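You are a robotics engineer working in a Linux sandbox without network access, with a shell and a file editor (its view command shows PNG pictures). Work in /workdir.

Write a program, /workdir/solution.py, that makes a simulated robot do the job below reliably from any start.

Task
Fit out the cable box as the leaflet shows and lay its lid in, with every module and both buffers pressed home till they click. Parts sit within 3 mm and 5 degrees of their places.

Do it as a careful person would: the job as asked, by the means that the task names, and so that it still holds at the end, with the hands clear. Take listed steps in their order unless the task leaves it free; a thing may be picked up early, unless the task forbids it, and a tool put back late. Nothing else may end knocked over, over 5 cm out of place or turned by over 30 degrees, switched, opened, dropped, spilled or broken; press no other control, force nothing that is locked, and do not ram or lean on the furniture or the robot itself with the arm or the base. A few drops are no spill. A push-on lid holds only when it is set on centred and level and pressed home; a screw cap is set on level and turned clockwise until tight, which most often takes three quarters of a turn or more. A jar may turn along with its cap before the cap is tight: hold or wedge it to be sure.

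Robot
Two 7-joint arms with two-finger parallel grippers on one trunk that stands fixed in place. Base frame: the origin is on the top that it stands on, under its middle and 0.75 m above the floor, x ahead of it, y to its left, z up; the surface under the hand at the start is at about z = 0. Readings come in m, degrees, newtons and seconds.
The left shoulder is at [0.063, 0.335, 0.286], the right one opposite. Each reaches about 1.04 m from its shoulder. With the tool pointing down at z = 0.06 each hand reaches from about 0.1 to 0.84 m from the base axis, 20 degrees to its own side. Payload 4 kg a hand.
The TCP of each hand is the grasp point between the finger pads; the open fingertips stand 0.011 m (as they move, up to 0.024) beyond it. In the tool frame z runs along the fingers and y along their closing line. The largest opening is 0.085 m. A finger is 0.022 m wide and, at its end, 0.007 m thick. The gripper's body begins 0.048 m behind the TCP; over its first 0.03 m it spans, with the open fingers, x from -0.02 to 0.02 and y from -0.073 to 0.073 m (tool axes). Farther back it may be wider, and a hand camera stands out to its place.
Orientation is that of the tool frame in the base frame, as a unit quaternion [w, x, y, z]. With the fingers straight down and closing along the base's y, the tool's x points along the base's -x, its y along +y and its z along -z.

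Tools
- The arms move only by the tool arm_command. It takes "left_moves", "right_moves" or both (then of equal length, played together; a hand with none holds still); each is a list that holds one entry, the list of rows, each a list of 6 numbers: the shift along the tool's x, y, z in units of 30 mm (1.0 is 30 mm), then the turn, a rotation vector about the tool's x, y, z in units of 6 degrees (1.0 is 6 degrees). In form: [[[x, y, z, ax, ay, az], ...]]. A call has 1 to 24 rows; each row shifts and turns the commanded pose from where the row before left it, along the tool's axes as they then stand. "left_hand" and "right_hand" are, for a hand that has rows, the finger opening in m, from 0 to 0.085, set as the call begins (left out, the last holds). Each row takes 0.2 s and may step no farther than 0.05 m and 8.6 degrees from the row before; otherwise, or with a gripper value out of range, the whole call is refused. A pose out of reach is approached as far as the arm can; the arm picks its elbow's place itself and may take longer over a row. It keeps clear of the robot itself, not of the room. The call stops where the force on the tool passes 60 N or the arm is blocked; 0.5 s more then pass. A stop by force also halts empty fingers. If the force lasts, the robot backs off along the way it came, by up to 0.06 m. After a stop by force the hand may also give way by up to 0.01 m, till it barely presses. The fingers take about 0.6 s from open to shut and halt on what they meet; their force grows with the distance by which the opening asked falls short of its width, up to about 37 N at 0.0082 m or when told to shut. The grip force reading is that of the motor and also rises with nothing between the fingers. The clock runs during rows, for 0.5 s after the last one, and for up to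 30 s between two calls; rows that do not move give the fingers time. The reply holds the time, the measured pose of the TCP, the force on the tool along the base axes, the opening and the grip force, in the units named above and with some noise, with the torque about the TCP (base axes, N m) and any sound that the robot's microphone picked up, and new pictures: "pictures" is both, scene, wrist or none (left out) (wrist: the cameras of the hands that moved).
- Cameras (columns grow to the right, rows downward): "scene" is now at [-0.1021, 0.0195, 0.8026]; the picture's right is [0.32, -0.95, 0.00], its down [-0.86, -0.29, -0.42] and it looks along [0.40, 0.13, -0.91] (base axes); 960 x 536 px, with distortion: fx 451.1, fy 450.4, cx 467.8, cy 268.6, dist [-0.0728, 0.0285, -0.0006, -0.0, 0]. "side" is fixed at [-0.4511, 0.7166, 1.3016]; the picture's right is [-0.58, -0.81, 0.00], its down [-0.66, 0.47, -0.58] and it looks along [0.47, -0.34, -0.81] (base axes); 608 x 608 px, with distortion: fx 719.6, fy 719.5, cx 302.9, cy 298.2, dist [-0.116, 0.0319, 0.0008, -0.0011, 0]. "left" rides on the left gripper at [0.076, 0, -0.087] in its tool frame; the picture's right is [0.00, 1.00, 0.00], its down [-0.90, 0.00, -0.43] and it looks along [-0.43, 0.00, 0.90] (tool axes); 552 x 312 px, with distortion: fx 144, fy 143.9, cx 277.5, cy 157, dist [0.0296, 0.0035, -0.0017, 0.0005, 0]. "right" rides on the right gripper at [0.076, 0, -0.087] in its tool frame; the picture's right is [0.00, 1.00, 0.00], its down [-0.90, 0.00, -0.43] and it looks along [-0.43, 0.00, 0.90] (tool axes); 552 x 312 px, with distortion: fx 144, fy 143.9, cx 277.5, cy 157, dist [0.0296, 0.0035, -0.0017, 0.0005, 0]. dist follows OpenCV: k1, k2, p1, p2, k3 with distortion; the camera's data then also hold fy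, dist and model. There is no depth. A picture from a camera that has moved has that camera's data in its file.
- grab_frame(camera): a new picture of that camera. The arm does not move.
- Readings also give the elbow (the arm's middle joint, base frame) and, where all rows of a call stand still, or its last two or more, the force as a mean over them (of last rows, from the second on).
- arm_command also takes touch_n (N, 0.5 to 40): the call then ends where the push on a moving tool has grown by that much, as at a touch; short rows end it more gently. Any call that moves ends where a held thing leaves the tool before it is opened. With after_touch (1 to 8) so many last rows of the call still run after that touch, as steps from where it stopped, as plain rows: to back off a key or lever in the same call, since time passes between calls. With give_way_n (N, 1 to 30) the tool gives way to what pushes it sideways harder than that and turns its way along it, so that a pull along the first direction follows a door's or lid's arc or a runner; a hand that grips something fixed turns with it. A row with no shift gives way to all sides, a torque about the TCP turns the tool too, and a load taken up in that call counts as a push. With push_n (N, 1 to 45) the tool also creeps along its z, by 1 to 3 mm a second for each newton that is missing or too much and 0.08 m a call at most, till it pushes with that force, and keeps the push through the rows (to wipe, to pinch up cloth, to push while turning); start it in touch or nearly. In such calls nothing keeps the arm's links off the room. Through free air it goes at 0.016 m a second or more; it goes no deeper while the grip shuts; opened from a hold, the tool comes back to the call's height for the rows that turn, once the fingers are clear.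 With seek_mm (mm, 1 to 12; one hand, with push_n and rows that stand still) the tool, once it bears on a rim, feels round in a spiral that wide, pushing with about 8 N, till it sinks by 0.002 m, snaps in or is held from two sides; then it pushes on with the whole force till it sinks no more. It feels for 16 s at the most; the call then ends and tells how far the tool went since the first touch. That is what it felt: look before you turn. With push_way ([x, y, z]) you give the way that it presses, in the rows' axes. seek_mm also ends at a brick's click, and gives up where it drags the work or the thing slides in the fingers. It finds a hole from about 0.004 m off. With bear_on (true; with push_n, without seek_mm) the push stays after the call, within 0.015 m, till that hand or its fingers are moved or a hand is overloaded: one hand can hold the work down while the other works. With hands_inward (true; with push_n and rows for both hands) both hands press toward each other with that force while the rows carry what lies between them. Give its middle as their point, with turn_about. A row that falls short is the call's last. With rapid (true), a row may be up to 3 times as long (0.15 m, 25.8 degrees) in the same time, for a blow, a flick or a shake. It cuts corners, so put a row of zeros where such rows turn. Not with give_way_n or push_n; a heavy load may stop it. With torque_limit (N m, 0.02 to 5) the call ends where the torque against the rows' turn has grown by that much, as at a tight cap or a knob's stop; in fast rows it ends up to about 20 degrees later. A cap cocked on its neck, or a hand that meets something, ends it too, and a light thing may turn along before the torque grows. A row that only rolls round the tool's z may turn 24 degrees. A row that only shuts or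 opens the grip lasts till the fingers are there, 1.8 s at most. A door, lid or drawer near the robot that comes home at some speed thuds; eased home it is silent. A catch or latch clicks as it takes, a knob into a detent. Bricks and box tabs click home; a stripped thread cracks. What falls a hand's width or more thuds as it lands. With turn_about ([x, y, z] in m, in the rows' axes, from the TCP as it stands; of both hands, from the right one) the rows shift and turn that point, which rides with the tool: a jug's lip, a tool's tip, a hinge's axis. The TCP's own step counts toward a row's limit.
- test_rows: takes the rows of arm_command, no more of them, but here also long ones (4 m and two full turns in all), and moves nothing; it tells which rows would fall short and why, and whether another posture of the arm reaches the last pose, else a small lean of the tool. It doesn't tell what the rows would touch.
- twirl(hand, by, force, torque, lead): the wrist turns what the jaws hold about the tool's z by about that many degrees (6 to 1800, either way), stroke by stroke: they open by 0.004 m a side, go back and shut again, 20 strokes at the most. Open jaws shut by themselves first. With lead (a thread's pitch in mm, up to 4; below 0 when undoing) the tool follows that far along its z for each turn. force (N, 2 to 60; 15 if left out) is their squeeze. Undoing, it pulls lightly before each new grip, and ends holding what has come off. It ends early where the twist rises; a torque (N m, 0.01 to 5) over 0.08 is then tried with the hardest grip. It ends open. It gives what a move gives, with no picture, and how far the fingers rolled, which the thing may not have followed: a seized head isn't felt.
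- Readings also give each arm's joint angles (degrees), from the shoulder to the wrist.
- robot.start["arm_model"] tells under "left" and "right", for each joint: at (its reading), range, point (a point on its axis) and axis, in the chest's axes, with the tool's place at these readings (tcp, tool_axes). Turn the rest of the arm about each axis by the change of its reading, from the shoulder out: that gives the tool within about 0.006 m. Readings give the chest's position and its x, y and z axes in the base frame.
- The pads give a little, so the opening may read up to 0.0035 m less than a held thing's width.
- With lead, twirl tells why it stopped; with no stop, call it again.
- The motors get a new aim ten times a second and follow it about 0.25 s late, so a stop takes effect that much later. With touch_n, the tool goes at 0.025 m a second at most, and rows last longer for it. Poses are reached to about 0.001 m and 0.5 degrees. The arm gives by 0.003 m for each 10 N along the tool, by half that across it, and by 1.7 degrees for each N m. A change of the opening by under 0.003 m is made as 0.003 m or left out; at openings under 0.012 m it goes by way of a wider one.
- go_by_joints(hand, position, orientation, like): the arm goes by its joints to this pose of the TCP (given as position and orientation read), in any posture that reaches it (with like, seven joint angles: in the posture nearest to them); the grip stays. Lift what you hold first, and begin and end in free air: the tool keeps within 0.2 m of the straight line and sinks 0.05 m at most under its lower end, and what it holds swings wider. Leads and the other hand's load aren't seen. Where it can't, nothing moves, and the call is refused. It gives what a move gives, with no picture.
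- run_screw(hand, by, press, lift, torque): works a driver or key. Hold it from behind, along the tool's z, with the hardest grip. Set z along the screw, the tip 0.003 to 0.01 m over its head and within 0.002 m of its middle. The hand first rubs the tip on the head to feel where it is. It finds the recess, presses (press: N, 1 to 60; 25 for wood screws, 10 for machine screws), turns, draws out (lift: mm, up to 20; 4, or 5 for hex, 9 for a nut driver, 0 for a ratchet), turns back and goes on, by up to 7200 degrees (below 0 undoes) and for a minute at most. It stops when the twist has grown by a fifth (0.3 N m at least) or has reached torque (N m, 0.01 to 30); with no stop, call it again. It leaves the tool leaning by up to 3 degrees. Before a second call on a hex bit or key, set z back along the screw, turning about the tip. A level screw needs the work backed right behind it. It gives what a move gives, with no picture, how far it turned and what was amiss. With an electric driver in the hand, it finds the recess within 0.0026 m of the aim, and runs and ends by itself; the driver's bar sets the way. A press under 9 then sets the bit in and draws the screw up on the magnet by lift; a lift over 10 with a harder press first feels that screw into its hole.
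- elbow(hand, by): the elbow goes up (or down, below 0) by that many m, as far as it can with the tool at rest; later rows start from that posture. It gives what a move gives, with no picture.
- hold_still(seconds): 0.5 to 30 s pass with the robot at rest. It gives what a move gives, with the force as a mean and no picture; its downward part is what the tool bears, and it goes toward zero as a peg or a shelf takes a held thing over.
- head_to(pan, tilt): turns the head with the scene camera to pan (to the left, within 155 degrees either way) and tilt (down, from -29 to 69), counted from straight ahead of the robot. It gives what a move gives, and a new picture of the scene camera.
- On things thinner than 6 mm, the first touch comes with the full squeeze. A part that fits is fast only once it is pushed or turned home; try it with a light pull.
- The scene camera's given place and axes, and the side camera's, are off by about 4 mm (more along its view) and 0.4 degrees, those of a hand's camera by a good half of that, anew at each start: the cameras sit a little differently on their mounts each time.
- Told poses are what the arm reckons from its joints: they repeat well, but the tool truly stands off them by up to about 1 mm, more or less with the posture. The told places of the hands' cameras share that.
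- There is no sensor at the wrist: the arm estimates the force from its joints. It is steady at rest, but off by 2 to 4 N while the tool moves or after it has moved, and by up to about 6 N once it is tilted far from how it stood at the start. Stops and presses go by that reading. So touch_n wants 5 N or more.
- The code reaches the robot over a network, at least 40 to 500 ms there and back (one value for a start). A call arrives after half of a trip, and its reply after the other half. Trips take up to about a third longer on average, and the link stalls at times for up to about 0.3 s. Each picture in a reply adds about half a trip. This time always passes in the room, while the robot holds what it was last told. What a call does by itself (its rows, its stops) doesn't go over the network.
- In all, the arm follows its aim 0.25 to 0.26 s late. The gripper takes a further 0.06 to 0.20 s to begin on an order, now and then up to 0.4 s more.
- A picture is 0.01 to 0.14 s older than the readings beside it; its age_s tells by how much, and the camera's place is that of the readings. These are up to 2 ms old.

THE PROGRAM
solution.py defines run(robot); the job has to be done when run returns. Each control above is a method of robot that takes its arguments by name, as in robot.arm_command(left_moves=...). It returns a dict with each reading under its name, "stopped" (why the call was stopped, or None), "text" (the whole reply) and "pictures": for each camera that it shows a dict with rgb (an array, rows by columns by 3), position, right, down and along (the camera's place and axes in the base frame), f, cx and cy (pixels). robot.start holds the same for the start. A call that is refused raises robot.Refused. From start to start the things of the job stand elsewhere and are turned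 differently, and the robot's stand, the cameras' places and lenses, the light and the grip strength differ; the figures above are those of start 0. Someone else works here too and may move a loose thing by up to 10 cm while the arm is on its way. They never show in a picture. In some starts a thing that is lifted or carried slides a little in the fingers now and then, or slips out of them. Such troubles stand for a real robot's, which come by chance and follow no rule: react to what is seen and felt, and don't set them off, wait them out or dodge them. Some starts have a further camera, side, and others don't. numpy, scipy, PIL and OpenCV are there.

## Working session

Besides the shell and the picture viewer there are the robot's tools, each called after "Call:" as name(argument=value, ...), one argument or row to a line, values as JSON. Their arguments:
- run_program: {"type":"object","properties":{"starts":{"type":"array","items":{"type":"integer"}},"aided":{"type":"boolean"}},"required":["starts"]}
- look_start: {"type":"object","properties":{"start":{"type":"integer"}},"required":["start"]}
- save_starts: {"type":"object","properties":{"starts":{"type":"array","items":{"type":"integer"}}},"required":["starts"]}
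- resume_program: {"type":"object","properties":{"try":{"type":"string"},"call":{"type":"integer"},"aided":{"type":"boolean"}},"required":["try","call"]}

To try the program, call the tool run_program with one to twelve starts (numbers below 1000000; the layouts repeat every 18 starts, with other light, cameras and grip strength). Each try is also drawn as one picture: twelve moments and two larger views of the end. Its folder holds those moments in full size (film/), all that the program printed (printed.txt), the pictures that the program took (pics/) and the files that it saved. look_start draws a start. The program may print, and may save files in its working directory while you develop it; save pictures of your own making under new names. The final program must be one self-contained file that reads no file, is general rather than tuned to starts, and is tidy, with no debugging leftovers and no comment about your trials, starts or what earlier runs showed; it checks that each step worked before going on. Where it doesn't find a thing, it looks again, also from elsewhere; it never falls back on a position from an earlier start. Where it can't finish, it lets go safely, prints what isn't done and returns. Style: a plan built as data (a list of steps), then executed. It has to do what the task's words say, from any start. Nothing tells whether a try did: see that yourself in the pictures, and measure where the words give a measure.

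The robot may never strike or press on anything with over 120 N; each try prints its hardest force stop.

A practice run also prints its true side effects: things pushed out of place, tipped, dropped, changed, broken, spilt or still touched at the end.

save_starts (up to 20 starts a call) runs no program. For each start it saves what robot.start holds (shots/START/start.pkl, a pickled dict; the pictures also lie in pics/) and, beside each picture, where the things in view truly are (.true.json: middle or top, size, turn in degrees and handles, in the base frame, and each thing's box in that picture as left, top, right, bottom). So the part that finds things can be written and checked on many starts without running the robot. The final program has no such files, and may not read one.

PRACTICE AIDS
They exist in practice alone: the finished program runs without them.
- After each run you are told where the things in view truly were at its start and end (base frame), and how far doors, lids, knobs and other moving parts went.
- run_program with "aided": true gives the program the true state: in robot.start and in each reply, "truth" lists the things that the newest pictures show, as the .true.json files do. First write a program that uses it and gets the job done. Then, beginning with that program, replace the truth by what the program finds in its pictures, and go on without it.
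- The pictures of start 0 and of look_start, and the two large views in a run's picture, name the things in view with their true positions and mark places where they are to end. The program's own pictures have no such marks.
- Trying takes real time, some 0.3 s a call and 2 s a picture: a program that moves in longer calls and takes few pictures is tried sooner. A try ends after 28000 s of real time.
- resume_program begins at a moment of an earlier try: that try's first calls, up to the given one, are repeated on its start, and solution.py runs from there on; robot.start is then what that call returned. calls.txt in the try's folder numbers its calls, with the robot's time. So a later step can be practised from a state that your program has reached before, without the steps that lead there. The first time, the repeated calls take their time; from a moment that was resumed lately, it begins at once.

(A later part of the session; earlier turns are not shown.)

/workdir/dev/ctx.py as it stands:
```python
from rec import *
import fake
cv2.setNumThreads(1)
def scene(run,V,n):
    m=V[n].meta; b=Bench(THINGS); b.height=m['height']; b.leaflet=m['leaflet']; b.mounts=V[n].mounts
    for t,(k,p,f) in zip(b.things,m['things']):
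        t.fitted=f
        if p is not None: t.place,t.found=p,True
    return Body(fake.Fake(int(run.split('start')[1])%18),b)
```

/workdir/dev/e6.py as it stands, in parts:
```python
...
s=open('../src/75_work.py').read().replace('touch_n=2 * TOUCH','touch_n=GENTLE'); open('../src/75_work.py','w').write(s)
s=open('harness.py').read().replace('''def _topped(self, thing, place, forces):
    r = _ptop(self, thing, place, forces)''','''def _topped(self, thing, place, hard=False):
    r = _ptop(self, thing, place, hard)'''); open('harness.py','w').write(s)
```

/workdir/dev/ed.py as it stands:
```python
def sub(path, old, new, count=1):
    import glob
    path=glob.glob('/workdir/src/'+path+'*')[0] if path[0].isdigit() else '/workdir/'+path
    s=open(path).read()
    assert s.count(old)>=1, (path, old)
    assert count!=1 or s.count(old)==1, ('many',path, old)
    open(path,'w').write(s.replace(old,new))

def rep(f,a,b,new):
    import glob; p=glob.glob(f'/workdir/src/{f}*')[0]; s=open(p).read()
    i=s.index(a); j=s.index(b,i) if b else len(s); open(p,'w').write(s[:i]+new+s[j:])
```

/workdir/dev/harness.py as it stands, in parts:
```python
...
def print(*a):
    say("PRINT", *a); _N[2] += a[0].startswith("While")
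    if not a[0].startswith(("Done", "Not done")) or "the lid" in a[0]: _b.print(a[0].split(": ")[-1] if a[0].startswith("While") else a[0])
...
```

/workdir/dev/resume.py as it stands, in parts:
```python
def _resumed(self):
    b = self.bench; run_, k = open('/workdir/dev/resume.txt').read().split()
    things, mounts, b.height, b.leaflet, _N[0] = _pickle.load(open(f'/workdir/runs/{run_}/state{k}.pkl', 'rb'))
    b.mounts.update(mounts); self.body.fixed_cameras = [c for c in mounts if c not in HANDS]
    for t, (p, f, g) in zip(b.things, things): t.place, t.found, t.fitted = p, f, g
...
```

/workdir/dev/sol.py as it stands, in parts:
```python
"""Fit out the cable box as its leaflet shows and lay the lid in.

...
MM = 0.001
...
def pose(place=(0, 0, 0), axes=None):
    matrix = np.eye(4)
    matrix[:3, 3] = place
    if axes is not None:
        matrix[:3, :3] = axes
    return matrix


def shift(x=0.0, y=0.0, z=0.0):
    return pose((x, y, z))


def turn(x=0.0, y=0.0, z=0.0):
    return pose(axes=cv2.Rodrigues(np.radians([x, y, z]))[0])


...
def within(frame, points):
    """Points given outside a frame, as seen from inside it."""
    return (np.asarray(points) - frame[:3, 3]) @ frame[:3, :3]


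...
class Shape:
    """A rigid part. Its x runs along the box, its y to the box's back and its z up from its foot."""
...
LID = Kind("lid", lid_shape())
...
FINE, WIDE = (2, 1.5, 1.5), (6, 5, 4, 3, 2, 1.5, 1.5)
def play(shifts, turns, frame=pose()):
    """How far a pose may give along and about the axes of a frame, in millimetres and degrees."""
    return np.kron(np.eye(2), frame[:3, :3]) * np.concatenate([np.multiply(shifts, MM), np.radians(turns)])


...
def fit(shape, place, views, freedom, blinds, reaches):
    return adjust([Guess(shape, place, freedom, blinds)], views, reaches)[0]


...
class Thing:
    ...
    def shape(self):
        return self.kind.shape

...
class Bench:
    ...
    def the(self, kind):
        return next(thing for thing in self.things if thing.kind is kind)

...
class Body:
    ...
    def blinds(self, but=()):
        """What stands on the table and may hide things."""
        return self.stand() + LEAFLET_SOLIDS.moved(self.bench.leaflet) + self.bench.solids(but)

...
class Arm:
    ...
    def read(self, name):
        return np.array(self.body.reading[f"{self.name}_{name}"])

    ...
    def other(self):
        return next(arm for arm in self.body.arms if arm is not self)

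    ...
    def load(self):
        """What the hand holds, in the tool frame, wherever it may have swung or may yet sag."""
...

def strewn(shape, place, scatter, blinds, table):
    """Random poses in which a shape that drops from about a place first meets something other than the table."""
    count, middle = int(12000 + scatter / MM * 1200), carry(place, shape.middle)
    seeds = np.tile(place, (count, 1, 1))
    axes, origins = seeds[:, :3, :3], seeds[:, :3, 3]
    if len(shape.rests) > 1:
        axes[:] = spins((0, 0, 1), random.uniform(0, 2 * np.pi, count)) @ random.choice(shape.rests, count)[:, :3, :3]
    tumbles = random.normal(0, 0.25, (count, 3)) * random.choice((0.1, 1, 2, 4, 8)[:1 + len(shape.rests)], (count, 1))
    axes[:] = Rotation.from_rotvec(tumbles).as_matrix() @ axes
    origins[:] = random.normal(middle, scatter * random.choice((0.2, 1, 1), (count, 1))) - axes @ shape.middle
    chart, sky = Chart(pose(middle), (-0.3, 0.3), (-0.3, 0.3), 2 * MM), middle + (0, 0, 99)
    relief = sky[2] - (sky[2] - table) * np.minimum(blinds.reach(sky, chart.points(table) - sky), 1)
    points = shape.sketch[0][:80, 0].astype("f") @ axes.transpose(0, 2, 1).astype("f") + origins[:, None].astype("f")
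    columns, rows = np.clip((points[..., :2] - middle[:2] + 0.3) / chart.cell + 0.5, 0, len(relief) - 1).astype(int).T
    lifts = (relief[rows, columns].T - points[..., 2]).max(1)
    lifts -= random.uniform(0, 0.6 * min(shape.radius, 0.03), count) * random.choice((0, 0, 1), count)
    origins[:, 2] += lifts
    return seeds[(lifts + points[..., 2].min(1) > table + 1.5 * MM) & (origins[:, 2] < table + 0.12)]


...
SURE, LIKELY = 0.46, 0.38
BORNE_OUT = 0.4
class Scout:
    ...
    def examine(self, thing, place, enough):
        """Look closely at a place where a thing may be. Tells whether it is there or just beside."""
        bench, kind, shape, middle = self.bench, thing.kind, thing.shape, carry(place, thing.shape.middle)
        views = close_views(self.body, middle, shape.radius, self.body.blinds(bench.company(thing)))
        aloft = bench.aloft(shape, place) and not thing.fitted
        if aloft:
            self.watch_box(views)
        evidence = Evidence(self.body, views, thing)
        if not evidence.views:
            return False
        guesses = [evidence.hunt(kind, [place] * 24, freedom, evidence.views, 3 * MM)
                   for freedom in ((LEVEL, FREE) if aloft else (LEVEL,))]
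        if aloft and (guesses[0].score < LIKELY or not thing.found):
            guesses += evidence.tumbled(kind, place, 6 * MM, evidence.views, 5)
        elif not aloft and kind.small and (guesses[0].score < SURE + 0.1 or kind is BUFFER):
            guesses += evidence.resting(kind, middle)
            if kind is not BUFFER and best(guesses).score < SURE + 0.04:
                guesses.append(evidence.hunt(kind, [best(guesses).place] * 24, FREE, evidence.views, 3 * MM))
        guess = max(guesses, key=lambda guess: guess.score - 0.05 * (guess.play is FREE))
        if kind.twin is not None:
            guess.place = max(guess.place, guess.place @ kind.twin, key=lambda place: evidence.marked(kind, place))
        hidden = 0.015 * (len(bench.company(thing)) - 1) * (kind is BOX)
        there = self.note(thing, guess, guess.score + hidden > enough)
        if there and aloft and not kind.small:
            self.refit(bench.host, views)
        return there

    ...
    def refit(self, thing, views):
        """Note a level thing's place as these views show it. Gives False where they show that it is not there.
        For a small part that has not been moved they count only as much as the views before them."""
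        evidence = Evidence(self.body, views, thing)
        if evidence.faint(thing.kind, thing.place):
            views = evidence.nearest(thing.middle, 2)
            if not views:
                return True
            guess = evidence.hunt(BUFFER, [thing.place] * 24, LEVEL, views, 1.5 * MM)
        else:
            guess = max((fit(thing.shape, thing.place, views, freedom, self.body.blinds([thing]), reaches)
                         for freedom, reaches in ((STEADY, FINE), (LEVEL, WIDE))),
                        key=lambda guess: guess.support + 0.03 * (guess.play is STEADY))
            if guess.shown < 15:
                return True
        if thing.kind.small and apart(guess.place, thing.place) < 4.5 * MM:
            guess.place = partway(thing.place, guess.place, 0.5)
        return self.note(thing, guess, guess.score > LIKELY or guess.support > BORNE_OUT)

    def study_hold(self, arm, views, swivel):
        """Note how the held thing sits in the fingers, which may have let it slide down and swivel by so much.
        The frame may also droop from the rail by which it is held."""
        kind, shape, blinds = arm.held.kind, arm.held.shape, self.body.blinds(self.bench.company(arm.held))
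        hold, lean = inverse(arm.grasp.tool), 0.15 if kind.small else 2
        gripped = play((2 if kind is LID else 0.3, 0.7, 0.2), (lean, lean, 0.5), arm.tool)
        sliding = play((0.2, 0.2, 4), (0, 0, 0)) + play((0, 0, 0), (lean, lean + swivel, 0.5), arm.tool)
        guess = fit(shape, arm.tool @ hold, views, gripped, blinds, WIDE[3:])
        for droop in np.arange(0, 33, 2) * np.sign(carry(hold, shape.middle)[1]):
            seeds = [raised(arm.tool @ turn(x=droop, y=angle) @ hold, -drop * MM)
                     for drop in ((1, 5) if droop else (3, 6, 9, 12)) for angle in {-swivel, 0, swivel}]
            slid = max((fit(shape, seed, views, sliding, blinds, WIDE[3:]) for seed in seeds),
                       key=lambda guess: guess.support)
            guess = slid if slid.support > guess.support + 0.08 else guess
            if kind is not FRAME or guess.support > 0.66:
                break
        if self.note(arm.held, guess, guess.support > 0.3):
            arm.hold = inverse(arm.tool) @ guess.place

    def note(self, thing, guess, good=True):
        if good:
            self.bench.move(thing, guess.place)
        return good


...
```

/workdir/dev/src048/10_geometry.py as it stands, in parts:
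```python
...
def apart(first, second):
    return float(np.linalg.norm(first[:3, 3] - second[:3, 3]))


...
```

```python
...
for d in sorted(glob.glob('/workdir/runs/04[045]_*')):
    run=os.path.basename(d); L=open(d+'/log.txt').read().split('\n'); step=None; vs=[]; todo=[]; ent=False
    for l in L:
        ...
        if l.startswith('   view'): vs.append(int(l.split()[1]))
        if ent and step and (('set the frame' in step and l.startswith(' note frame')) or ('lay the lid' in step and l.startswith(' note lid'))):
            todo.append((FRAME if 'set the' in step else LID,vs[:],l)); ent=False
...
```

```bash
cd /workdir && cat src/25_shapes.py | sed -n 1,241p
```

```text
# ---------------------------------------------------------------- shapes of the parts

EDGE_STEP = 3 * MM
DOWN = turn(y=180)
ALONG_X, ALONG_Y, ALONG_Z = turn(z=90), turn(), turn(x=90)


def line(start, end, bulge=(0, 0, 0)):
    """Samples of an edge, each a point, a direction and, on a round wall, the wall's normal."""
    way = np.subtract(end, start)
    count = max(1, round(np.linalg.norm(way) / EDGE_STEP))
    return [(start + way * (index + 0.5) / count, unit(way), bulge) for index in range(count)]


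def loop(points):
    return [sample for start, end in zip(points, np.roll(points, -1, 0)) for sample in line(start, end)]


def oblong(x, y, z):
    (left, front), (right, back) = extent(x, y)
    return loop([(left, front, z * MM), (right, front, z * MM), (right, back, z * MM), (left, back, z * MM)])


def spokes(count):
    return spins(np.array([0, 0, 1]), np.arange(count) * 2 * np.pi / count)[:, :, 0]


def ring(radius, z, x=0, y=0):
    return [((spoke * radius + (x, y, z)) * MM, np.cross((0, 0, 1), spoke), (0, 0, 0))
            for spoke in spokes(max(8, round(2 * np.pi * radius * MM / EDGE_STEP)))]


def barrel(radius, z):
    walls = [line((spoke * radius + (0, 0, z[0])) * MM, (spoke * radius + (0, 0, z[1])) * MM, spoke)
             for spoke in spokes(24)]
    return sum(walls, ring(radius, z[0]) + ring(radius, z[1]))


def rims(solids):
    """Samples of the outer edges of a union of boxes."""
    samples = []
    for place, half, _ in solids.parts:
        for first, second in itertools.combinations(CORNERS, 2):
            if (first != second).sum() == 1:
                edge = line(carry(place, first * half), carry(place, second * half))
                around = (CORNERS * (first == second)) @ place[:3, :3].T * 0.2 * MM
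                inside = solids.gaps(np.array(edge)[:, :1] + around) < 0
                samples += itertools.compress(edge, inside.sum(1) == 2)
    return samples


@dataclass(eq=False)
class Grasp:
    """The tool's pose in a part's frame. A light grasp squeezes little and reaches as far down as the table allows.
    In one that has gone askew, the part has turned in the fingers by an unknown angle."""
    tool: np.ndarray
    width: float
    cost: float
    spares: tuple
    light: bool = False
    askew: bool = False

    @property
    def squeeze(self):
        """By how much the opening asked falls short of the part's width."""
        return 3.2 * MM if self.light else self.width


def fingertip(opening):
    """How far the fingertips stand beyond the TCP."""
    return np.sqrt(0.05715 ** 2 - (opening / 2 - 0.0055) ** 2) - 0.033


@cache
def hand_solids(opening):
    """The gripper and its camera in the tool frame."""
    half, tip = opening / 2 / MM, fingertip(opening) / MM
    joint, knee = np.array([0, half + 26, tip - 51]), np.array([0, 55 + half / 5.3, -60 - half / 1.7])
    finger = (block(11, (half, half + 7), (tip - 37, tip)) + block(7.5, (half + 1, half + 13), (tip - 37, tip - 6.5), 1)
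              + block(14, (half, half + 26), (tip - 54, tip - 37), 4)
              + rod((joint + (6, 0, 0)) * MM, (knee + (6, 0, 0)) * MM, 9 * MM).paired("x"))
    return (finger.paired("y") + block(21, 56, (-102, -47), 15) + rod((0, 0, -0.12), (0, 0, -0.31), 0.046)
            + block((-56, -28), 22, (-120, -78), 8) + block((36, 103), 22, (-119, -75), 20)
            + block((28, 80), 48, (-168, -135), 12))


def pinches(point, closing, width, holds, leans=range(-165, 181, 15), spares=(20, 12, 7), cost=0, light=False):
    """Grasps round a point. A hold tells how far the fingertips reach past it, and how far they lie beside it;
    a spare by how much wider the fingers may open."""
    frame = pose(np.array(point) * MM) @ closing
    return [Grasp(frame @ turn(y=lean) @ DOWN @ turn(z=flip) @ shift(beside * MM, 0, past * MM - fingertip(width * MM)),
                  width * MM, rank, spares, light)
            for rank, (past, beside) in enumerate(holds, cost) for lean in leans for flip in (0, 180)]


def pokes(point, closing=ALONG_Y, width=0):
    """Poses from which to press on a point of a part's top: the fingertips' lowest edge is just over it."""
    frame = pose(np.add(point, (0, 0, 8)) * MM) @ closing
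    tips = [frame @ turn(y=lean) @ shift(-np.sign(lean) * 10 * MM, 0, fingertip(width * MM))
            for lean in range(-45, 46, 15)]
    return [Grasp(tip @ DOWN @ turn(z=flip), width * MM, 0, (0,)) for tip in tips for flip in (0, 180)]


class Shape:
    """A rigid part. Its x runs along the box, its y to the box's back and its z up from its foot."""

    def __init__(self, solids, edges, grasps=(), rests=(), symmetry=1, presses=()):
        self.solids, self.edges, self.presses = solids, np.array(edges, float), presses
        self.corners = solids.corners()
        self.middle = (self.corners.min(0) + self.corners.max(0)) / 2
        self.radius = np.linalg.norm(self.corners - self.middle, axis=1).max()
        self.likes = [turn(z=360 * index / symmetry) for index in range(symmetry)]
        self.rests = [self.laid(rest) for rest in rests]
        lying = np.reshape([rest @ like for rest in self.rests for like in self.likes], (-1, 4, 4))
        self.grasps = [grasp for grasp in grasps if hand_solids(grasp.width).bottoms(lying @ grasp.tool).max() > 0]

    def laid(self, attitude):
        """The pose in which the part, turned like this, lies on a table with its middle over the origin."""
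        x, y, _ = attitude[:3, :3] @ self.middle
        return pose((-x, -y, -(self.edges[:, 0] @ attitude[2, :3]).min()), attitude[:3, :3])

    def showing(self, eye, edges):
        """Which of the edge samples show from an eye that is given in the part's frame."""
        grazing = np.abs((unit(edges[:, 0] - eye) * edges[:, 2]).sum(1)) < np.sin(np.pi / 24)
        return grazing & ~self.solids.hide(eye, edges[:, 0])

    @cached_property
    def sketch(self):
        """A few edge samples, directions all round, and which samples show from each direction."""
        edges = self.edges[np.random.default_rng(0).permutation(len(self.edges))[:180]]
        sights = unit(np.array([way for way in itertools.product(range(-4, 5), repeat=3) if 4 in np.abs(way)]))
        return edges, sights, np.array([self.showing(self.middle + sight * (0.2 + self.radius), edges)
                                        for sight in sights])


UPRIGHT, OVERTURNED = turn(), turn(y=180)
ANY_FACE = (UPRIGHT, turn(y=90), turn(x=90), OVERTURNED)


def box_shape():
    walls = (block(160, 62.5, (0, 3)) + block(160, (59.5, 62.5), (3, 58)).paired("y")
             + (block((157, 160), 59.5, (3, 32)) + block((157, 160), (15, 59.5), (32, 58)).paired("y")).paired("x"))
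    webs = joined(block(x, (-6.6, 30.6), (3, 24)) for x in ((20.9, 34.1), (75.9, 89.1), (130.9, 140)))
    solids = walls + webs.paired("x") + block(140, (-14, -6.6), (3, 24)) + block(140, (30.6, 38), (3, 24))
    grasps = [grasp for y in (-61, 61) for grasp in pinches((0, y, 45), ALONG_Y, 3, [(15, 0)], range(-45, 46, 15))]
    return Shape(solids, rims(solids) + oblong(30, (-50, -30), 4), grasps, [UPRIGHT])


def frame_shape():
    rails = (block(152, (-70.3, -52.6), (15, 18)) + block(152, (51.8, 70.3), (15, 18))
             + block(160, (61.4, 70.3), (18, 22)) + block(165, (64, 67), (0, 15)).paired("y"))
    end = (block((152, 167.6), 70.3, (15, 18)) + block((160, 167.6), (-41.6, 70.3), (18, 22))
           + block((152, 167.6), (-70.3, -41.6), (18, 22)) + block((162, 165), (22, 64), (0, 15)).paired("y")
           + block((120.3, 149), (-55, -25.3), (0, 5.7)))
    solids = rails + end.paired("x")
    holds = [(16.7, 0), (14, 0), (8, 0)]
    grasps = [grasp for y, cost in ((61.2, 0), (-61.4, 4))
              for grasp in pinches((0, y, 18), ALONG_Y, 17.5, holds, range(-45, 46, 15), cost=cost)]
    return Shape(solids, rims(solids) + ring(3, 5.7, -130, -35) + ring(3, 5.7, 130, -35), grasps, [UPRIGHT], 1,
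                 pokes((0, 71, 22)))


def lid_shape():
    solids = block(159, 50.5, (0, 3)) + block(35, 3, (3, 18))
    grasps = pinches((0, 0, 12), ALONG_Y, 6.5, [(7, 0), (3.5, 0), (1, 0), (-1, 0)], range(-45, 46, 15))
    return Shape(solids, rims(solids), grasps, [UPRIGHT], 2, pokes((0, 0, 18)))


def module_shape(span):
    """A module, which is pressed with the fingers so far apart."""
    solids = block(20.3, 18.3, (0, 17)) + block(22.3, 22.3, (17, 33))
    grasps = (pinches((0, 0, 27), ALONG_Y, 45, [(7, 0), (3, 0)]) + pinches((0, 0, 27), ALONG_X, 45, [(7, 0), (3, 0)])
              + pinches((0, 0, 5), ALONG_Y, 36.6, [(4, 0)], range(135, 226, 15))
              + pinches((0, 0, 5), ALONG_X, 40.6, [(4, 0)], range(135, 226, 15))
              + pinches((0, 0, 16.5), ALONG_Z, 33, [(-8, 0)], cost=3))
    presses = pokes((0, 0, 33), ALONG_X, span) + pokes((0, 0, 33)) * (not span)
    return Shape(solids, rims(solids), grasps, ANY_FACE, 2, presses)


def grommet_shape():
    """A grommet, which bows and springs away if it is pinched across its width by only one of its plates."""
    solids = block((1.75, 5.8), 18.9, (0, 30)).paired("x") + block(1.75, 14.6, (4, 30))
    grasps = (pinches((0, 0, 22), ALONG_X, 12, [(7, 0), (3, 0)])
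              + pinches((0, 0, 8), ALONG_X, 12, [(7, 0)], range(135, 226, 15))
              + pinches((0, 13, 15), ALONG_X, 12, [(7, 0), (1, 0)], range(45, 136, 15), cost=2)
              + pinches((0, 0, 15), ALONG_Y, 38, [(4.5, 0)], spares=(9,), cost=4, light=True)
              + pinches((0, 0, 15), ALONG_Z, 29.7, [(4.5, 0), (1.5, 0), (-1, 0), (-4.5, 0)], spares=(9,), light=True))
    return Shape(solids, rims(solids), grasps, ANY_FACE, 2, pokes((0, 0, 30), ALONG_X))


def grommet_contrasts():
    """Pairs of a paler and a darker point: on the ring of each face, and across the groove in the foot."""
    rings = [[(x, 9.3 * y, middle + 9.3 * z) for middle in (16.3, 13.3)] for x in (-5.8, 5.8) for y, z, _ in spokes(24)]
    groove = [[(x, y, 0), (0, y, 0)] for x in (-3.8, 3.8) for y in range(-12, 13, 3)]
    return np.array(rings + groove) * MM


BUFFER_DRUMS = ((2.75, (0, 6.3)), (6.4, (6.3, 18)))


def buffer_shape():
    grasps = (pinches((0, 0, 13.8), ALONG_Y, 12.5, [(2, 6)], [30])
              + pinches((0, 0, 12), ALONG_Y, 12.5, [(4.5, 0), (3, 6), (3, -6)], range(45, 181, 15))
              + pinches((0, 0, 9), ALONG_Z, 18, [(4.5, 0), (3, 7), (3, -7)], [90], cost=2))
    for skew, middle, width in ((22, 12, 16), (72, 9, 19.5)):
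        for closing in (turn(x=skew), turn(x=-skew)):
            grasps += pinches((0, 0, middle), closing, width, [(4.5, 0), (3, 6), (3, -6)], range(45, 136, 15), cost=4)
    return Shape(joined(drum(*size) for size in BUFFER_DRUMS), sum((barrel(*size) for size in BUFFER_DRUMS), []),
                 grasps, [turn(y=90), OVERTURNED], 24, pokes((0, 0, 18)))


def holder_shape():
    solids = block(45, 18, (0, 12))
    return Shape(solids, rims(solids), rests=[UPRIGHT, turn(x=90)], symmetry=2)


@dataclass(eq=False)
class Kind:
    """A kind of part. Turned by its twin it has the same outline, and only its marks tell the two poses apart."""
    name: str
    shape: Shape
    colour: str = None
    marks: list = ()
    twin: np.ndarray = None

    @property
    def small(self):
        return self.shape.radius < 0.1


MODULE, QUARTER = module_shape(0), turn(z=90)
BOX = Kind("box", box_shape())
FRAME = Kind("frame", frame_shape())
LID = Kind("lid", lid_shape())
SWITCH = Kind("switch", module_shape(22), "red", oblong(10, 15.5, 33), QUARTER)
SOCKET = Kind("socket", MODULE, "black", oblong(2, (15.7, 19.7), 33) + oblong(2, (-19.7, -15.7), 33), QUARTER)
CHARGER = Kind("charger", MODULE, "blue", oblong(7, (5.2, 11.2), 33) + oblong(7, (-11.2, -5.2), 33), QUARTER)
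DATA = Kind("data module", MODULE, "white", oblong(6.5, 5.25, 33), QUARTER)
GROMMET = Kind("grommet", grommet_shape(), "black", grommet_contrasts(), raised(OVERTURNED, 30 * MM))
BUFFER = Kind("buffer", buffer_shape(), "pale")
HOLDER = Kind("buffer holder", holder_shape(), "wood")
```

```bash
cd /workdir/dev && cat > t_lid.py <<'EOF'
import sys,glob,os,time
from ctx import *
e=LID.shape.edges; e=e[(np.abs(e[:,0,:2])<0.036).all(1)]
HS=[Shape(LID.shape.solids,e),Shape(LID.shape.solids,e[np.abs(e[:,0,0])>0.025])]
def profile(H,place,views,blinds):
    gs=[fit(H,place@shift(x*MM,0,0),views,play((1,0.5,0.5),(0,0,0),place),blinds,FINE) for x in range(-44,45,2)]
    xs=np.array([within(place,g.place[:3,3])[0]*1e3 for g in gs]); s=np.array([g.support for g in gs]); i=s.argmax()
    near=s[np.abs(xs)<=3].max(); far=s[np.abs(xs)>3].max()
    return xs[i],s[i],far-near
for d in sorted(sum((glob.glob('/workdir/runs/'+a) for a in sys.argv[1:]),[])):
    if not os.path.exists(d+'/log.txt'): continue
    run=os.path.basename(d); L=open(d+'/log.txt').read().split('\n'); on=False; vs=[]; todo=[]
    for l in L:
        if l.startswith('STEP'): on='lay the lid' in l; vs=[]
        if l.startswith('   view'): vs.append(int(l.split()[1]))
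        if on and l.startswith(' note lid') and vs:
            if len(vs)<4 and l.endswith('ok'): todo.append((vs[:],l))
            vs=[]
    if not todo: continue
    V=load(run); out=[]; t0=time.time()
    for vs,l in todo:
        body=scene(run,V,vs[0]); b=body.bench; t=b.the(LID); views=[V[i] for i in vs]
        x=[float(w) for w in l.split('(')[1].split(')')[0].replace('| yaw','').replace('tilt','').split()]
        place=pose(np.array(x[:3])*MM)@turn(z=x[3])
        rs=[profile(H,place,views,body.blinds([t])) for H in HS]
        k=('H' if V[vs[0]].meta['holds'] else 'T' if x[2]<20 else 'S')
        out.append(k+('.' if max(r[2] for r in rs)<0 else '|'.join('%+.0f(%.2f %+.2f)'%r for r in rs)))
    print(run[:3]+run[9:],' '.join(out),flush=True)
EOF
OMP_NUM_THREADS=1 timeout 560 python t_lid.py '051*' '049*' '044*' 2>&1 | cut -c1-700
```

```text
044117 T. T. H. H. S. S.
044120 T. T. H. H. S. S.
044121 T. T. H. H. S. S.
044129 T. T. H. H. S. S.
044131 T. T. H. H. S. S.
044132 T. T. H. H. S-4(0.92 +0.03)|-4(0.82 +0.09) S-2(0.81 -0.01)|-4(0.71 +0.01) H. H. S. S.
044133 T. T. H. H. S. S.
044145 T. T-0(0.79 -0.00)|-4(0.64 +0.02) H. H. S. S.
044146 T. T. H. H+2(0.77 -0.01)|+4(0.70 +0.01) S. S.
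044148 T. T. H. H. S. S.
049118 T. T. H. H. S. S.
049119 T. T. H. H. S+4(0.68 +0.02)|+2(0.48 -0.02) S.
049122 T. T. H. H. S. S.
049123 T. T. H. H. S. S.
049124 T. T. T. T. H. H. H. H. S. S.
049125 T. T+2(0.82 -0.02)|+3(0.67 +0.00) H. H. S. S.
049135 T. T. H. H-0(0.78 -0.05)|-44(0.74 +0.02) S. S.
049137 T. T. H. H+0(0.70 -0.09)|+16(0.62 +0.00) S. S+7(0.73 +0.11)|+7(0.63 +0.27) S. H. H. S. S.
049138 T. T. T. T. H. H+2(0.72 -0.00)|+4(0.65 +0.02) S. S-6(0.85 +0.03)|-6(0.64 +0.07) H. H. H. H. S. S.
049140 T. T. H. H. S. S+5(0.72 +0.12)|+5(0.67 +0.29)
049141 T. T. H. H. S. S.
049143 T. T+0(0.82 -0.01)|+4(0.56 +0.02) H. H. S. S.
051149 T. T. H. H. S. S.
051156 T. T. H. H. S. S-6(0.87 +0.01)|-6(0.67 +0.02) H. H. S. S.
051158 T. T. H. H. S+9(0.79 +0.17)|+8(0.76 +0.40) S+10(0.71 +0.11)|+10(0.69 +0.25) H. H+6(0.80 +0.13)|+6(0.70 +0.17) S+19(0.87 +0.29)|+19(0.82 +0.44) S+20(0.65 +0.20)|+20(0.71 +0.41) H-19(0.84 +0.25)|-19(0.72 +0.28) H-18(0.89 +0.27)|-18(0.74 +0.28) S+25(0.92 +0.35)|+25(0.84 +0.46) S+26(0.74 +0.21)|+26(0.73 +0.39) H-23(0.91 +0.33)|-23(0.80 +0.39) H-23(0.92 +0.29)|-23(0.79 +0.32) S+28(0.79 +0.34)|+28(0.73 +0.40) S+29(0.60 +0.22)|+29(0.76 +0.51) H-29(0.91 +0.35)|-29(0.76 +0.34) H-26(0.89 +0.25)|-26(0.73 +0.26) H-27(0.88 +0.23)|-29(0.70 +0.22) H-30(0.91 +0.31)|-30(0.77 +0.33) H-30(0.91 +0.29)|-30(0.74 +0.28) H-28(0.91 +0.36)|-28(0.76 +0.36) S+39(0.91 +0.48)|+39(0.82 +0.43) S+32(0.93 +0.43)|+32(0
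```

```bash
cd /workdir && cat src/60_survey.py && cat dev/ev.sh dev/lg.sh && cat runs/050_start149/printed.txt | cut -c1-160
```

```text
# ---------------------------------------------------------------- where to look from

HAND_CAMERA = pose((0.076, 0, -0.087), np.transpose([(0, 1, 0), (-0.9026, 0, -0.4305), (-0.4305, 0, 0.9026)]))
SURVEY_HEIGHT = 0.17


def in_sight(tool, points, blinds):
    """Which points a hand's camera would show well, clear of its fingers."""
    camera = tool @ HAND_CAMERA
    x, y, z = within(camera, points).T
    shown = (np.abs(x) < 1.45 * z) & (y > -0.9 * z) & (y < 0.06 * z) & (x * x + y * y + z * z < 0.39 ** 2)
    shown[shown] = ~blinds.hide(camera[:3, 3], points[shown])
    return shown


def survey(body, earlier=(), around=None):
    """Views that cover the table, or its part around a point, above all where the earlier ones do not."""
    bench, blinds = body.bench, body.blinds()
    cells = bench.chart(0.025, 0.02).points(bench.height + 0.01).reshape(-1, 3)
    cells = cells[blinds.gaps(cells) > 0.012]
    if around is not None:
        cells = cells[np.linalg.norm((cells - around)[:, :2], axis=1) < 0.17]
    need = np.where(within(bench.leaflet, cells)[:, 1] < -0.06, 1.0, 0.3)
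    for view in earlier:
        shown = view.sees(cells) & (view.grain(cells) < 2.7 * MM) & ~blinds.hide(view.eye, cells)
        need[shown] *= 0.6
    tools = np.array([pose(point) @ turn(z=yaw) @ DOWN for yaw in range(0, 360, 45)
                      for point in bench.chart(0.09, 0.02).points(bench.height + SURVEY_HEIGHT).reshape(-1, 3)])
    stands = []
    for arm in body.free_arms():
        clearance = arm.clearance()
        postures, costs = clearance.postures(tools[:, None])
        usable = np.flatnonzero(costs < 1)
        stands += [(arm, postures[index], costs[index], in_sight(tools[index], cells, blinds))
                   for index in usable[clearance.of_hand(tools[usable]) > 0.035]]
    chosen, enough = [], 0.006 * need.sum()
    while stands and len(chosen) < (12 if around is None else 4):
        arm, posture, _, shown = max(stands, key=lambda stand: need[stand[3]].sum() * (1 - 0.4 * stand[2]))
        if need[shown].sum() <= enough:
            break
        need[shown] *= 0.2
        chosen.append((arm, posture))
        stands = [stand for stand in stands if stand[0] is not arm or np.abs(stand[1] - posture).max() > 20]
    views = []
    for arm in sorted(body.arms, key=lambda arm: arm.parked):
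        postures = sorted((posture for owner, posture in chosen if owner is arm), key=lambda posture: posture[0])
        for posture in postures:
            with suppress(Trouble):
                arm.travel(posture)
                views.append(arm.look())
    return views


def close_views(body, middle, radius, blinds, count=2):
    """Views from nearby of what lies round a point, each from another side."""
    options = np.array(list(itertools.product(range(0, 360, 30), (0, 20, -20, 45, -45), (0, 0.7, -0.7),
                                              np.array([0.135, 0.18, 0.24, 0.33]) + 0.55 * radius)))
    tools = np.array([pose(middle) @ turn(z=yaw) @ turn(y=lean) @ DOWN
                      @ pose(-carry(HAND_CAMERA, unit(np.array([aside, -0.15, 1])) * distance))
                      for yaw, lean, aside, distance in options])
    eyes = (tools @ HAND_CAMERA)[:, :3, 3]
    sights = unit(eyes - middle)
    hidden = np.mean([blinds.hide(middle + (spoke + (0, 0, 0.1)) * radius / 2, eyes) for spoke in spokes(6)], 0)
    faults = (10 * options[:, 3] + 0.6 * np.abs(options[:, 2]) + np.abs(options[:, 1]) / 90 + 6 * hidden
              + 3 * np.abs(sights[:, 2] - 0.87))
    stands = []
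    for arm in body.free_arms():
        clearance = arm.clearance()
        postures, costs = clearance.postures(tools[:, None])
        costs += faults + 0.7 * (not arm.other.parked) + np.abs(postures - arm.read("joint angles")).max(1) / 300
        usable = np.flatnonzero(np.isfinite(costs))
        stands += [(costs[index], sights[index], arm, postures[index])
                   for index in usable[clearance.of_hand(tools[usable]) > 1.2 * MARGIN]]
    views = []
    for _ in range(count + 2):
        if not stands or len(views) == count:
            break
        _, sight, arm, posture = min(stands, key=lambda stand: stand[0])
        stands = [(cost + 3 * ramp(other @ sight, 0.75, 1) + 0.5 * (owner is not arm), other, owner, angles)
                  for cost, other, owner, angles in stands]
        with suppress(Trouble):
            arm.travel(posture)
            views.append(arm.look())
    return views
#!/bin/bash
# ev.sh run from to [width]: events only
grep -n "^ note\|^PRINT\|^ move \|^ wayout\|^ hold\|^ misfit\|^ entered\|^STEP\|^ top\|^ boxshift\|heard" /workdir/runs/$1/log.txt | awk -F: -v a=$2 -v b=$3 '$1>=a && $1<=b' | sed -e "s/ q \[[^]]*\]//" -e "s/'//g" -e 's/shown \([0-9]*\) /n\1 /' -e 's/| yaw //g' -e 's/ tilt / /g' -e 's/ score 0.00//' -e 's/While trying to [^:]*://' -e 's/ stopped.*//' -e 's/ cpu.*}//' | cut -c1-${4:-130}
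#!/bin/bash
# lg.sh run from to  : compact log lines
sed -n "$2,$3p" /workdir/runs/$1/log.txt | sed -e "s/'//g" -e 's/ q \[[^]]*\]//' -e 's/stopped in row \([0-9]*\).*changed by.*/TOUCH r\1/' -e 's/\(left\|right\)_moves: /n/' -e 's/ cpu[0-9]*//' -e 's/, like: \[[^]]*\]//' -e 's/| yaw //g' -e 's/ tilt / /g' -e 's/^ *//' -e 's/ *$//' | grep -v "test_rows.*every row" | awk '/^view/{printf " v%s", $2; next} {printf "\n%s", $0}' | cut -c1-${4:-170}; echo
Done: click the switch into bay 1.
Done: click a socket into bay 2.
Done: click a socket into bay 3.
Done: click the charger into bay 4.
Done: click the data module into bay 5.
Done: slide a grommet into the left notch.
Done: slide a grommet into the right notch.
Done: set the frame on the box.
Done: click a buffer into the left hole.
While trying to click a buffer into the right hole: the left arm would fall short.
While trying to click a buffer into the right hole: the left arm would fall short.
While trying to click a buffer into the right hole: the left arm would fall short.
While trying to click a buffer into the right hole: the buffer is not to be found.
While trying to click a buffer into the right hole: the buffer is not to be found.
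While trying to click a buffer into the right hole: the buffer is not to be found.
While trying to click a buffer into the right hole: the buffer is not to be found.
Stopped: the buffer is not in its seat.
Not done: click a buffer into the right hole.
Not done: lay the lid into the frame.
```

```bash
cd /workdir/dev && python - <<'EOF'
from ed import sub, rep
sub('62', '''def strewn(shape, place, scatter, blinds, table):''', '''def by_handle(guess, views):
    """Correct a guess of the lid along its length by the handle, since the frame's ends are easily taken for its own."""
    shape, place = guess.shape, guess.place
    if shape is LID.shape:
        handle = Shape(shape.solids, shape.edges[np.linalg.norm(shape.edges[:, 0, :2], axis=1) < 40 * MM])
        freedom = play((1, 0.5, 0.5), (0, 0, 0), place)
        found = max((fit(handle, place @ shift(x * MM, 0, 0), views, freedom, guess.blinds, FINE)
                     for x in range(-44, 45, 2)), key=lambda other: other.support)
        if found.support > 0.55 and apart(found.place, place) > 3 * MM:
            guess.place = found.place
    return guess


def strewn(shape, place, scatter, blinds, table):''')
sub('64', '''there = self.note(thing, guess, guess.score + hidden > enough)''', '''there = self.note(thing, by_handle(guess, views), guess.score + hidden > enough)''')
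sub('64', '''return self.note(thing, guess, guess.score > LIKELY or guess.support > BORNE_OUT)''', '''return self.note(thing, by_handle(guess, views), guess.score > LIKELY or guess.support > BORNE_OUT)''')
sub('64', '''if self.note(arm.held, guess, guess.support > 0.3):''', '''if self.note(arm.held, by_handle(guess, views), guess.support > 0.3):''')
EOF
cd .. && awk 'length>120{print FILENAME": "FNR}' src/*.py; grep -n "def apart" -A4 src/10_geometry.py
grep -n "STEP" runs/051_start149/log.txt runs/051_start156/log.txt | cut -c1-120; grep -n "buffer" runs/051_start149/log.txt | head -30 | cut -c1-170
```

```text
src/62_search.py: 58
68:def apart(first, second):
69-    return float(np.linalg.norm(first[:3, 3] - second[:3, 3]))
70-
71-
72-def partway(first, second, share):
runs/051_start149/log.txt:109:STEP click the switch into bay 1 call 65
runs/051_start149/log.txt:166:STEP click a socket into bay 2 call 102
runs/051_start149/log.txt:220:STEP click a socket into bay 3 call 136
runs/051_start149/log.txt:274:STEP click the charger into bay 4 call 170
runs/051_start149/log.txt:323:STEP click the data module into bay 5 call 199
runs/051_start149/log.txt:376:STEP slide a grommet into the left notch call 232
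runs/051_start149/log.txt:440:STEP slide a grommet into the right notch call 273
runs/051_start149/log.txt:505:STEP set the frame on the box call 315
runs/051_start149/log.txt:572:STEP click a buffer into the left hole call 352
runs/051_start149/log.txt:669:STEP click a buffer into the right hole call 422
runs/051_start149/log.txt:767:STEP lay the lid into the frame call 494
runs/051_start156/log.txt:108:STEP click the switch into bay 1 call 64
runs/051_start156/log.txt:165:STEP click a socket into bay 2 call 101
runs/051_start156/log.txt:216:STEP click a socket into bay 3 call 132
runs/051_start156/log.txt:266:STEP click the charger into bay 4 call 162
runs/051_start156/log.txt:366:STEP click the data module into bay 5 call 224
runs/051_start156/log.txt:450:STEP slide a grommet into the left notch call 274
runs/051_start156/log.txt:511:STEP slide a grommet into the right notch call 312
runs/051_start156/log.txt:585:STEP set the frame on the box call 363
runs/051_start156/log.txt:653:STEP click a buffer into the left hole call 401
runs/051_start156/log.txt:924:STEP click a buffer into the right hole call 599
runs/051_start156/log.txt:1087:STEP lay the lid into the frame call 724
68: note buffer holder (151.6 67.0 6.8 | yaw -50.6 tilt 90.0) sup 0.89 shown 161 score 0.69 ok
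99: note buffer (103.7 -107.0 -0.4 | yaw 89.1 tilt 90.0) sup 0.72 shown 0 score 0.78 ok
107: note buffer (51.2 -98.5 -0.4 | yaw -230.1 tilt 90.0) sup 0.66 shown 0 score 0.75 ok
572:STEP click a buffer into the left hole call 352
581: note buffer (103.9 -106.8 -0.4 | yaw 89.5 tilt 90.0) sup 0.69 shown 0 score 0.80 ok
582: move buffer left via (342.9 2.7 -0.4 | yaw -45.0 tilt 90.0) take 1.3 (103.9 -97.8 19.1 | yaw -180.5 tilt 0.0) op38 give 1.3 (349.2 -3.6 19.1 | yaw 45.0 tilt 0.0) op3
588: note buffer (104.7 -107.2 -0.4 | yaw -265.3 tilt 90.0) sup 0.77 shown 0 score 0.67 ok
613: note buffer (343.6 3.8 -0.9 | yaw -50.5 tilt 90.0) sup 0.70 shown 0 score 0.80 ok
614: move buffer right SEAT take 2.8 (362.6 -19.3 15.4 | yaw -50.5 tilt 60.0) op32 give 1.5 (197.4 -74.6 66.2 | yaw -171.0 tilt 30.0) op20 4.0s
624: note buffer (343.4 3.1 -0.9 | yaw -49.9 tilt 90.0) sup 0.61 shown 0 score 0.77 ok
641: note buffer (211.1 -72.1 100.1 | yaw 9.2 tilt 0.1) sup 0.58 shown 15 score 0.00 ok
647: note buffer (181.5 -76.8 48.9 | yaw 8.9 tilt 0.3) sup 0.73 shown 16 score 0.00 ok
664: misfit buffer aside 0.2 high 0.2 askew 0.6
668:PRINT Done: click a buffer into the left hole.
669:STEP click a buffer into the right hole call 422
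681: note buffer (51.2 -99.0 -0.4 | yaw -229.4 tilt 90.0) sup 0.74 shown 0 score 0.86 ok
682: move buffer left via (342.9 2.7 -0.4 | yaw -45.0 tilt 90.0) take 0.2 (43.4 -89.9 19.2 | yaw -229.4 tilt 0.0) op32 give 2.0 (351.3 -5.7 19.2 | yaw -45.0 tilt 0.0) op3
688: note buffer (51.2 -98.6 -0.4 | yaw -227.0 tilt 90.0) sup 0.76 shown 0 score 0.76 ok
713: note buffer (341.3 3.0 -0.4 | yaw -46.0 tilt 90.0) sup 0.58 shown 0 score 0.68 ok
714: move buffer right SEAT take 2.7 (362.1 -18.5 15.8 | yaw -46.0 tilt 60.0) op32 give 1.5 (350.6 -264.2 66.2 | yaw -111.1 tilt 30.0) op20 4.0s
724: note buffer (341.1 2.4 -0.4 | yaw -45.5 tilt 90.0) sup 0.61 shown 0 score 0.77 ok
739: note buffer (355.5 -251.5 99.7 | yaw 69.1 tilt 0.3) sup 0.57 shown 15 score 0.00 ok
745: note buffer (344.2 -279.8 47.9 | yaw 69.0 tilt 0.3) sup 0.74 shown 16 score 0.00 ok
762: misfit buffer aside 0.5 high 0.3 askew 0.2
766:PRINT Done: click a buffer into the right hole.
```

```bash
cd /workdir && cat dev/harness.py | head -120; ls runs/050_start149 runs/050_start149/pics | head -30; ls runs/050_start149/pics | wc -l
```

```text
import pickle as _pickle, time as _time, os as _os
_LOG = open("log.txt", "w"); _T0 = _time.process_time(); _N = [0, 0, 0]; _W0 = _time.time()
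class _Cap(BaseException): pass
import builtins as _b
def say(*a): _b.print(*a, file=_LOG, flush=True)
def P(T):
    if T is None: return "None"
    return "(%.1f %.1f %.1f | yaw %.1f tilt %.1f)" % (*T[:3, 3] * 1000, heading(T[:, 1]) - 90, np.degrees(np.arccos(np.clip(abs(T[2, 2]), -1, 1))))
_call = Body.call
def _logged(self, control, **kw):
    if _time.time() - _W0 > 4500 or _N[2] > 12: _b.print("DEV CAP"); raise _Cap()
    hand = kw.get("hand") or ("left" if "left_moves" in kw else "right")
    short = {k: (len(v[0]) if k.endswith("moves") else np.round(v, 3 if k != "like" else 0).tolist() if not isinstance(v, str) else v) for k, v in kw.items() if k not in ("position", "orientation")}
    try: r = _call(self, control, **kw)
    except Trouble as e:
        say("   c", control, short, "REFUSED", e); raise
    _N[0] += 1
    if r.get("truth"): self.truth = r["truth"]
    extra = [l for l in r["text"].split("\n") if l.startswith("heard")]
    if "left_position" in r:
        a = self.arms[HANDS.index(hand)]
        say("   c%d t%.0f cpu%.0f" % (_N[0], r["t"], _time.process_time() - _T0), control[:3], short, P(a.tool), "q", a.read("joint angles").round().astype(int).tolist(), "F", r[hand + "_ft_force"], "w%.1f" % (r[hand + "_grip_width"] * 1000), extra or "", (r["stopped"] or "")[:150], [l for l in r["text"].split("\n") if "sank" in l or "felt" in l or "spiral" in l] if "seek_mm" in kw else "")
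    else: say("   c%d" % _N[0], control, short, r["text"][:200] if control == "test_rows" else "")
    return r
Body.call = _logged
_views = Body.views
def _kept(self, reply):
    vs = _views(self, reply)
    for v in vs:
        v.number = _N[1]; _N[1] += 1
        meta = dict(tools={a.name: a.tool for a in self.arms}, openings={a.name: a.opening for a in self.arms}, call=_N[0], height=self.bench.height, leaflet=self.bench.leaflet,
                    things=[(t.kind.name, t.place if t.found else None, t.fitted) for t in self.bench.things], truth=reply.get("truth"), holds={a.name: (a.held.kind.name, a.hold) for a in self.arms if a.held})
        with open("views.pkl", "ab") as f: _pickle.dump(({**{k: x for k, x in v.__dict__.items()}, "mounts": dict(v.mounts), "robot": v.robot.parts}, meta), f)
        say("   view", v.number, v.camera)
    return vs
Body.views = _kept
_note = Scout.note
def _noted(self, thing, guess, good=True):
    say(" note", thing.kind.name, P(guess.place), "sup %.2f shown %.0f score %.2f" % (guess.support, guess.shown, guess.score), "ok" if good else "REJECTED")
    return _note(self, thing, guess, good)
Scout.note = _noted
_cal = Scout.calibrate
def _calibrated(self, lift=0.0):
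    _cal(self, lift); say(" cal h %.1f" % (self.bench.height * 1000), {c: np.r_[m[:3, 3] * 1000, twist(pose(), m)].round(2).tolist() for c, m in self.bench.mounts.items() if c in HANDS})
Scout.calibrate = _calibrated
cv2.setNumThreads(1)
_next = next_move
def next_move(body, thing, seat, entry):
    t = _time.process_time(); take, give, place = _next(body, thing, seat, entry)
    if take is None:
        say(" move", thing.kind.name, "NONE", "%.1fs" % (_time.process_time() - t)); return take, give, place
    say(" move", thing.kind.name, take.arm.name, "SEAT" if place is seat else "via " + P(place), "take %.1f %s op%.0f" % (take.cost, P(take.stroke[-1]), take.opening * 1e3), "give %.1f %s op%.0f" % (give.cost, P(give.stroke[-1]), give.opening * 1e3), "%.1fs" % (_time.process_time() - t))
    return take, give, place
_bshift = box_shift
def box_shift(body, steps, origin):
    t = _time.process_time(); take, place = _bshift(body, steps, origin)
    say(" boxshift", P(place), "%.1fs" % (_time.process_time() - t)); return take, place
_wout = way_out
def way_out(body, thing):
    t = _time.process_time(); take, place = _wout(body, thing)
    say(" wayout", P(thing.place), P(place), "%.1fs" % (_time.process_time() - t)); return take, place
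_misfit = misfit
def misfit(part, seat):
    m = _misfit(part, seat)
    if m[0] < .03: say(" misfit", part.kind.name, "aside %.1f high %.1f askew %.1f" % (m[0] * 1e3, m[1] * 1e3, m[2]))
    return m
_study = Scout.study_hold
def _studied(self, arm, views, sw):
    _study(self, arm, views, sw); n = inverse(arm.grasp.tool); m = arm.held.shape.middle
    say(" hold", ((carry(arm.hold, m) - carry(n, m)) * 1e3).round(1), (n[:3, :3] @ twist(n, arm.hold)).round(1))
Scout.study_hold = _studied
_enter = Fitter.enter
def _entered(self, arm, way, step, sw):
    r = _enter(self, arm, way, step, sw); say(" entered", r, (within(self.seat(step), arm.held.place[:3, 3]) * 1e3).round(1)); return r
Fitter.enter = _entered
_ptop = Fitter.press_top
def _topped(self, thing, place, hard=False):
    r = _ptop(self, thing, place, hard); say(" top", thing.kind.name, "%.1f" % (r * 1e3)); return r
Fitter.press_top = _topped
_prepare = Fitter.prepare
def _prepared(self):
    _prepare(self); b = self.bench
    _pickle.dump(([(x.kind.name, x.place if x.found else None) for x in b.things], dict(b.mounts), b.height, b.leaflet), open('stock.pkl', 'wb'))
Fitter.prepare = _prepared
_FULL = list(PLAN)
_carry = Fitter.carry_out
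def _carried(self, step):
    b = self.bench; say("STEP", step.words, "call", _N[0])
    _pickle.dump(([(x.place, x.found, x.fitted) for x in b.things], dict(b.mounts), b.height, b.leaflet, _N[0]), open('state%d.pkl' % _FULL.index(step), 'wb'))
    _carry(self, step)
Fitter.carry_out = _carried
import builtins as _b
def print(*a):
    say("PRINT", *a); _N[2] += a[0].startswith("While")
    if not a[0].startswith(("Done", "Not done")) or "the lid" in a[0]: _b.print(a[0].split(": ")[-1] if a[0].startswith("While") else a[0])
_run = run
def run(robot):
    try: _run(robot)
    except _Cap: pass
runs/050_start149:
calls.txt
film
film.png
pics
printed.txt
solution.py

runs/050_start149/pics:
000_left.json
000_left.png
000_right.json
000_right.png
000_scene.json
000_scene.png
000_side.json
000_side.png
007_scene.json
007_scene.png
008_side.json
008_side.png
012_left.json
012_left.png
015_left.json
015_left.png
017_left.json
017_left.png
023_left.json
023_left.png
031_right.json
922
```

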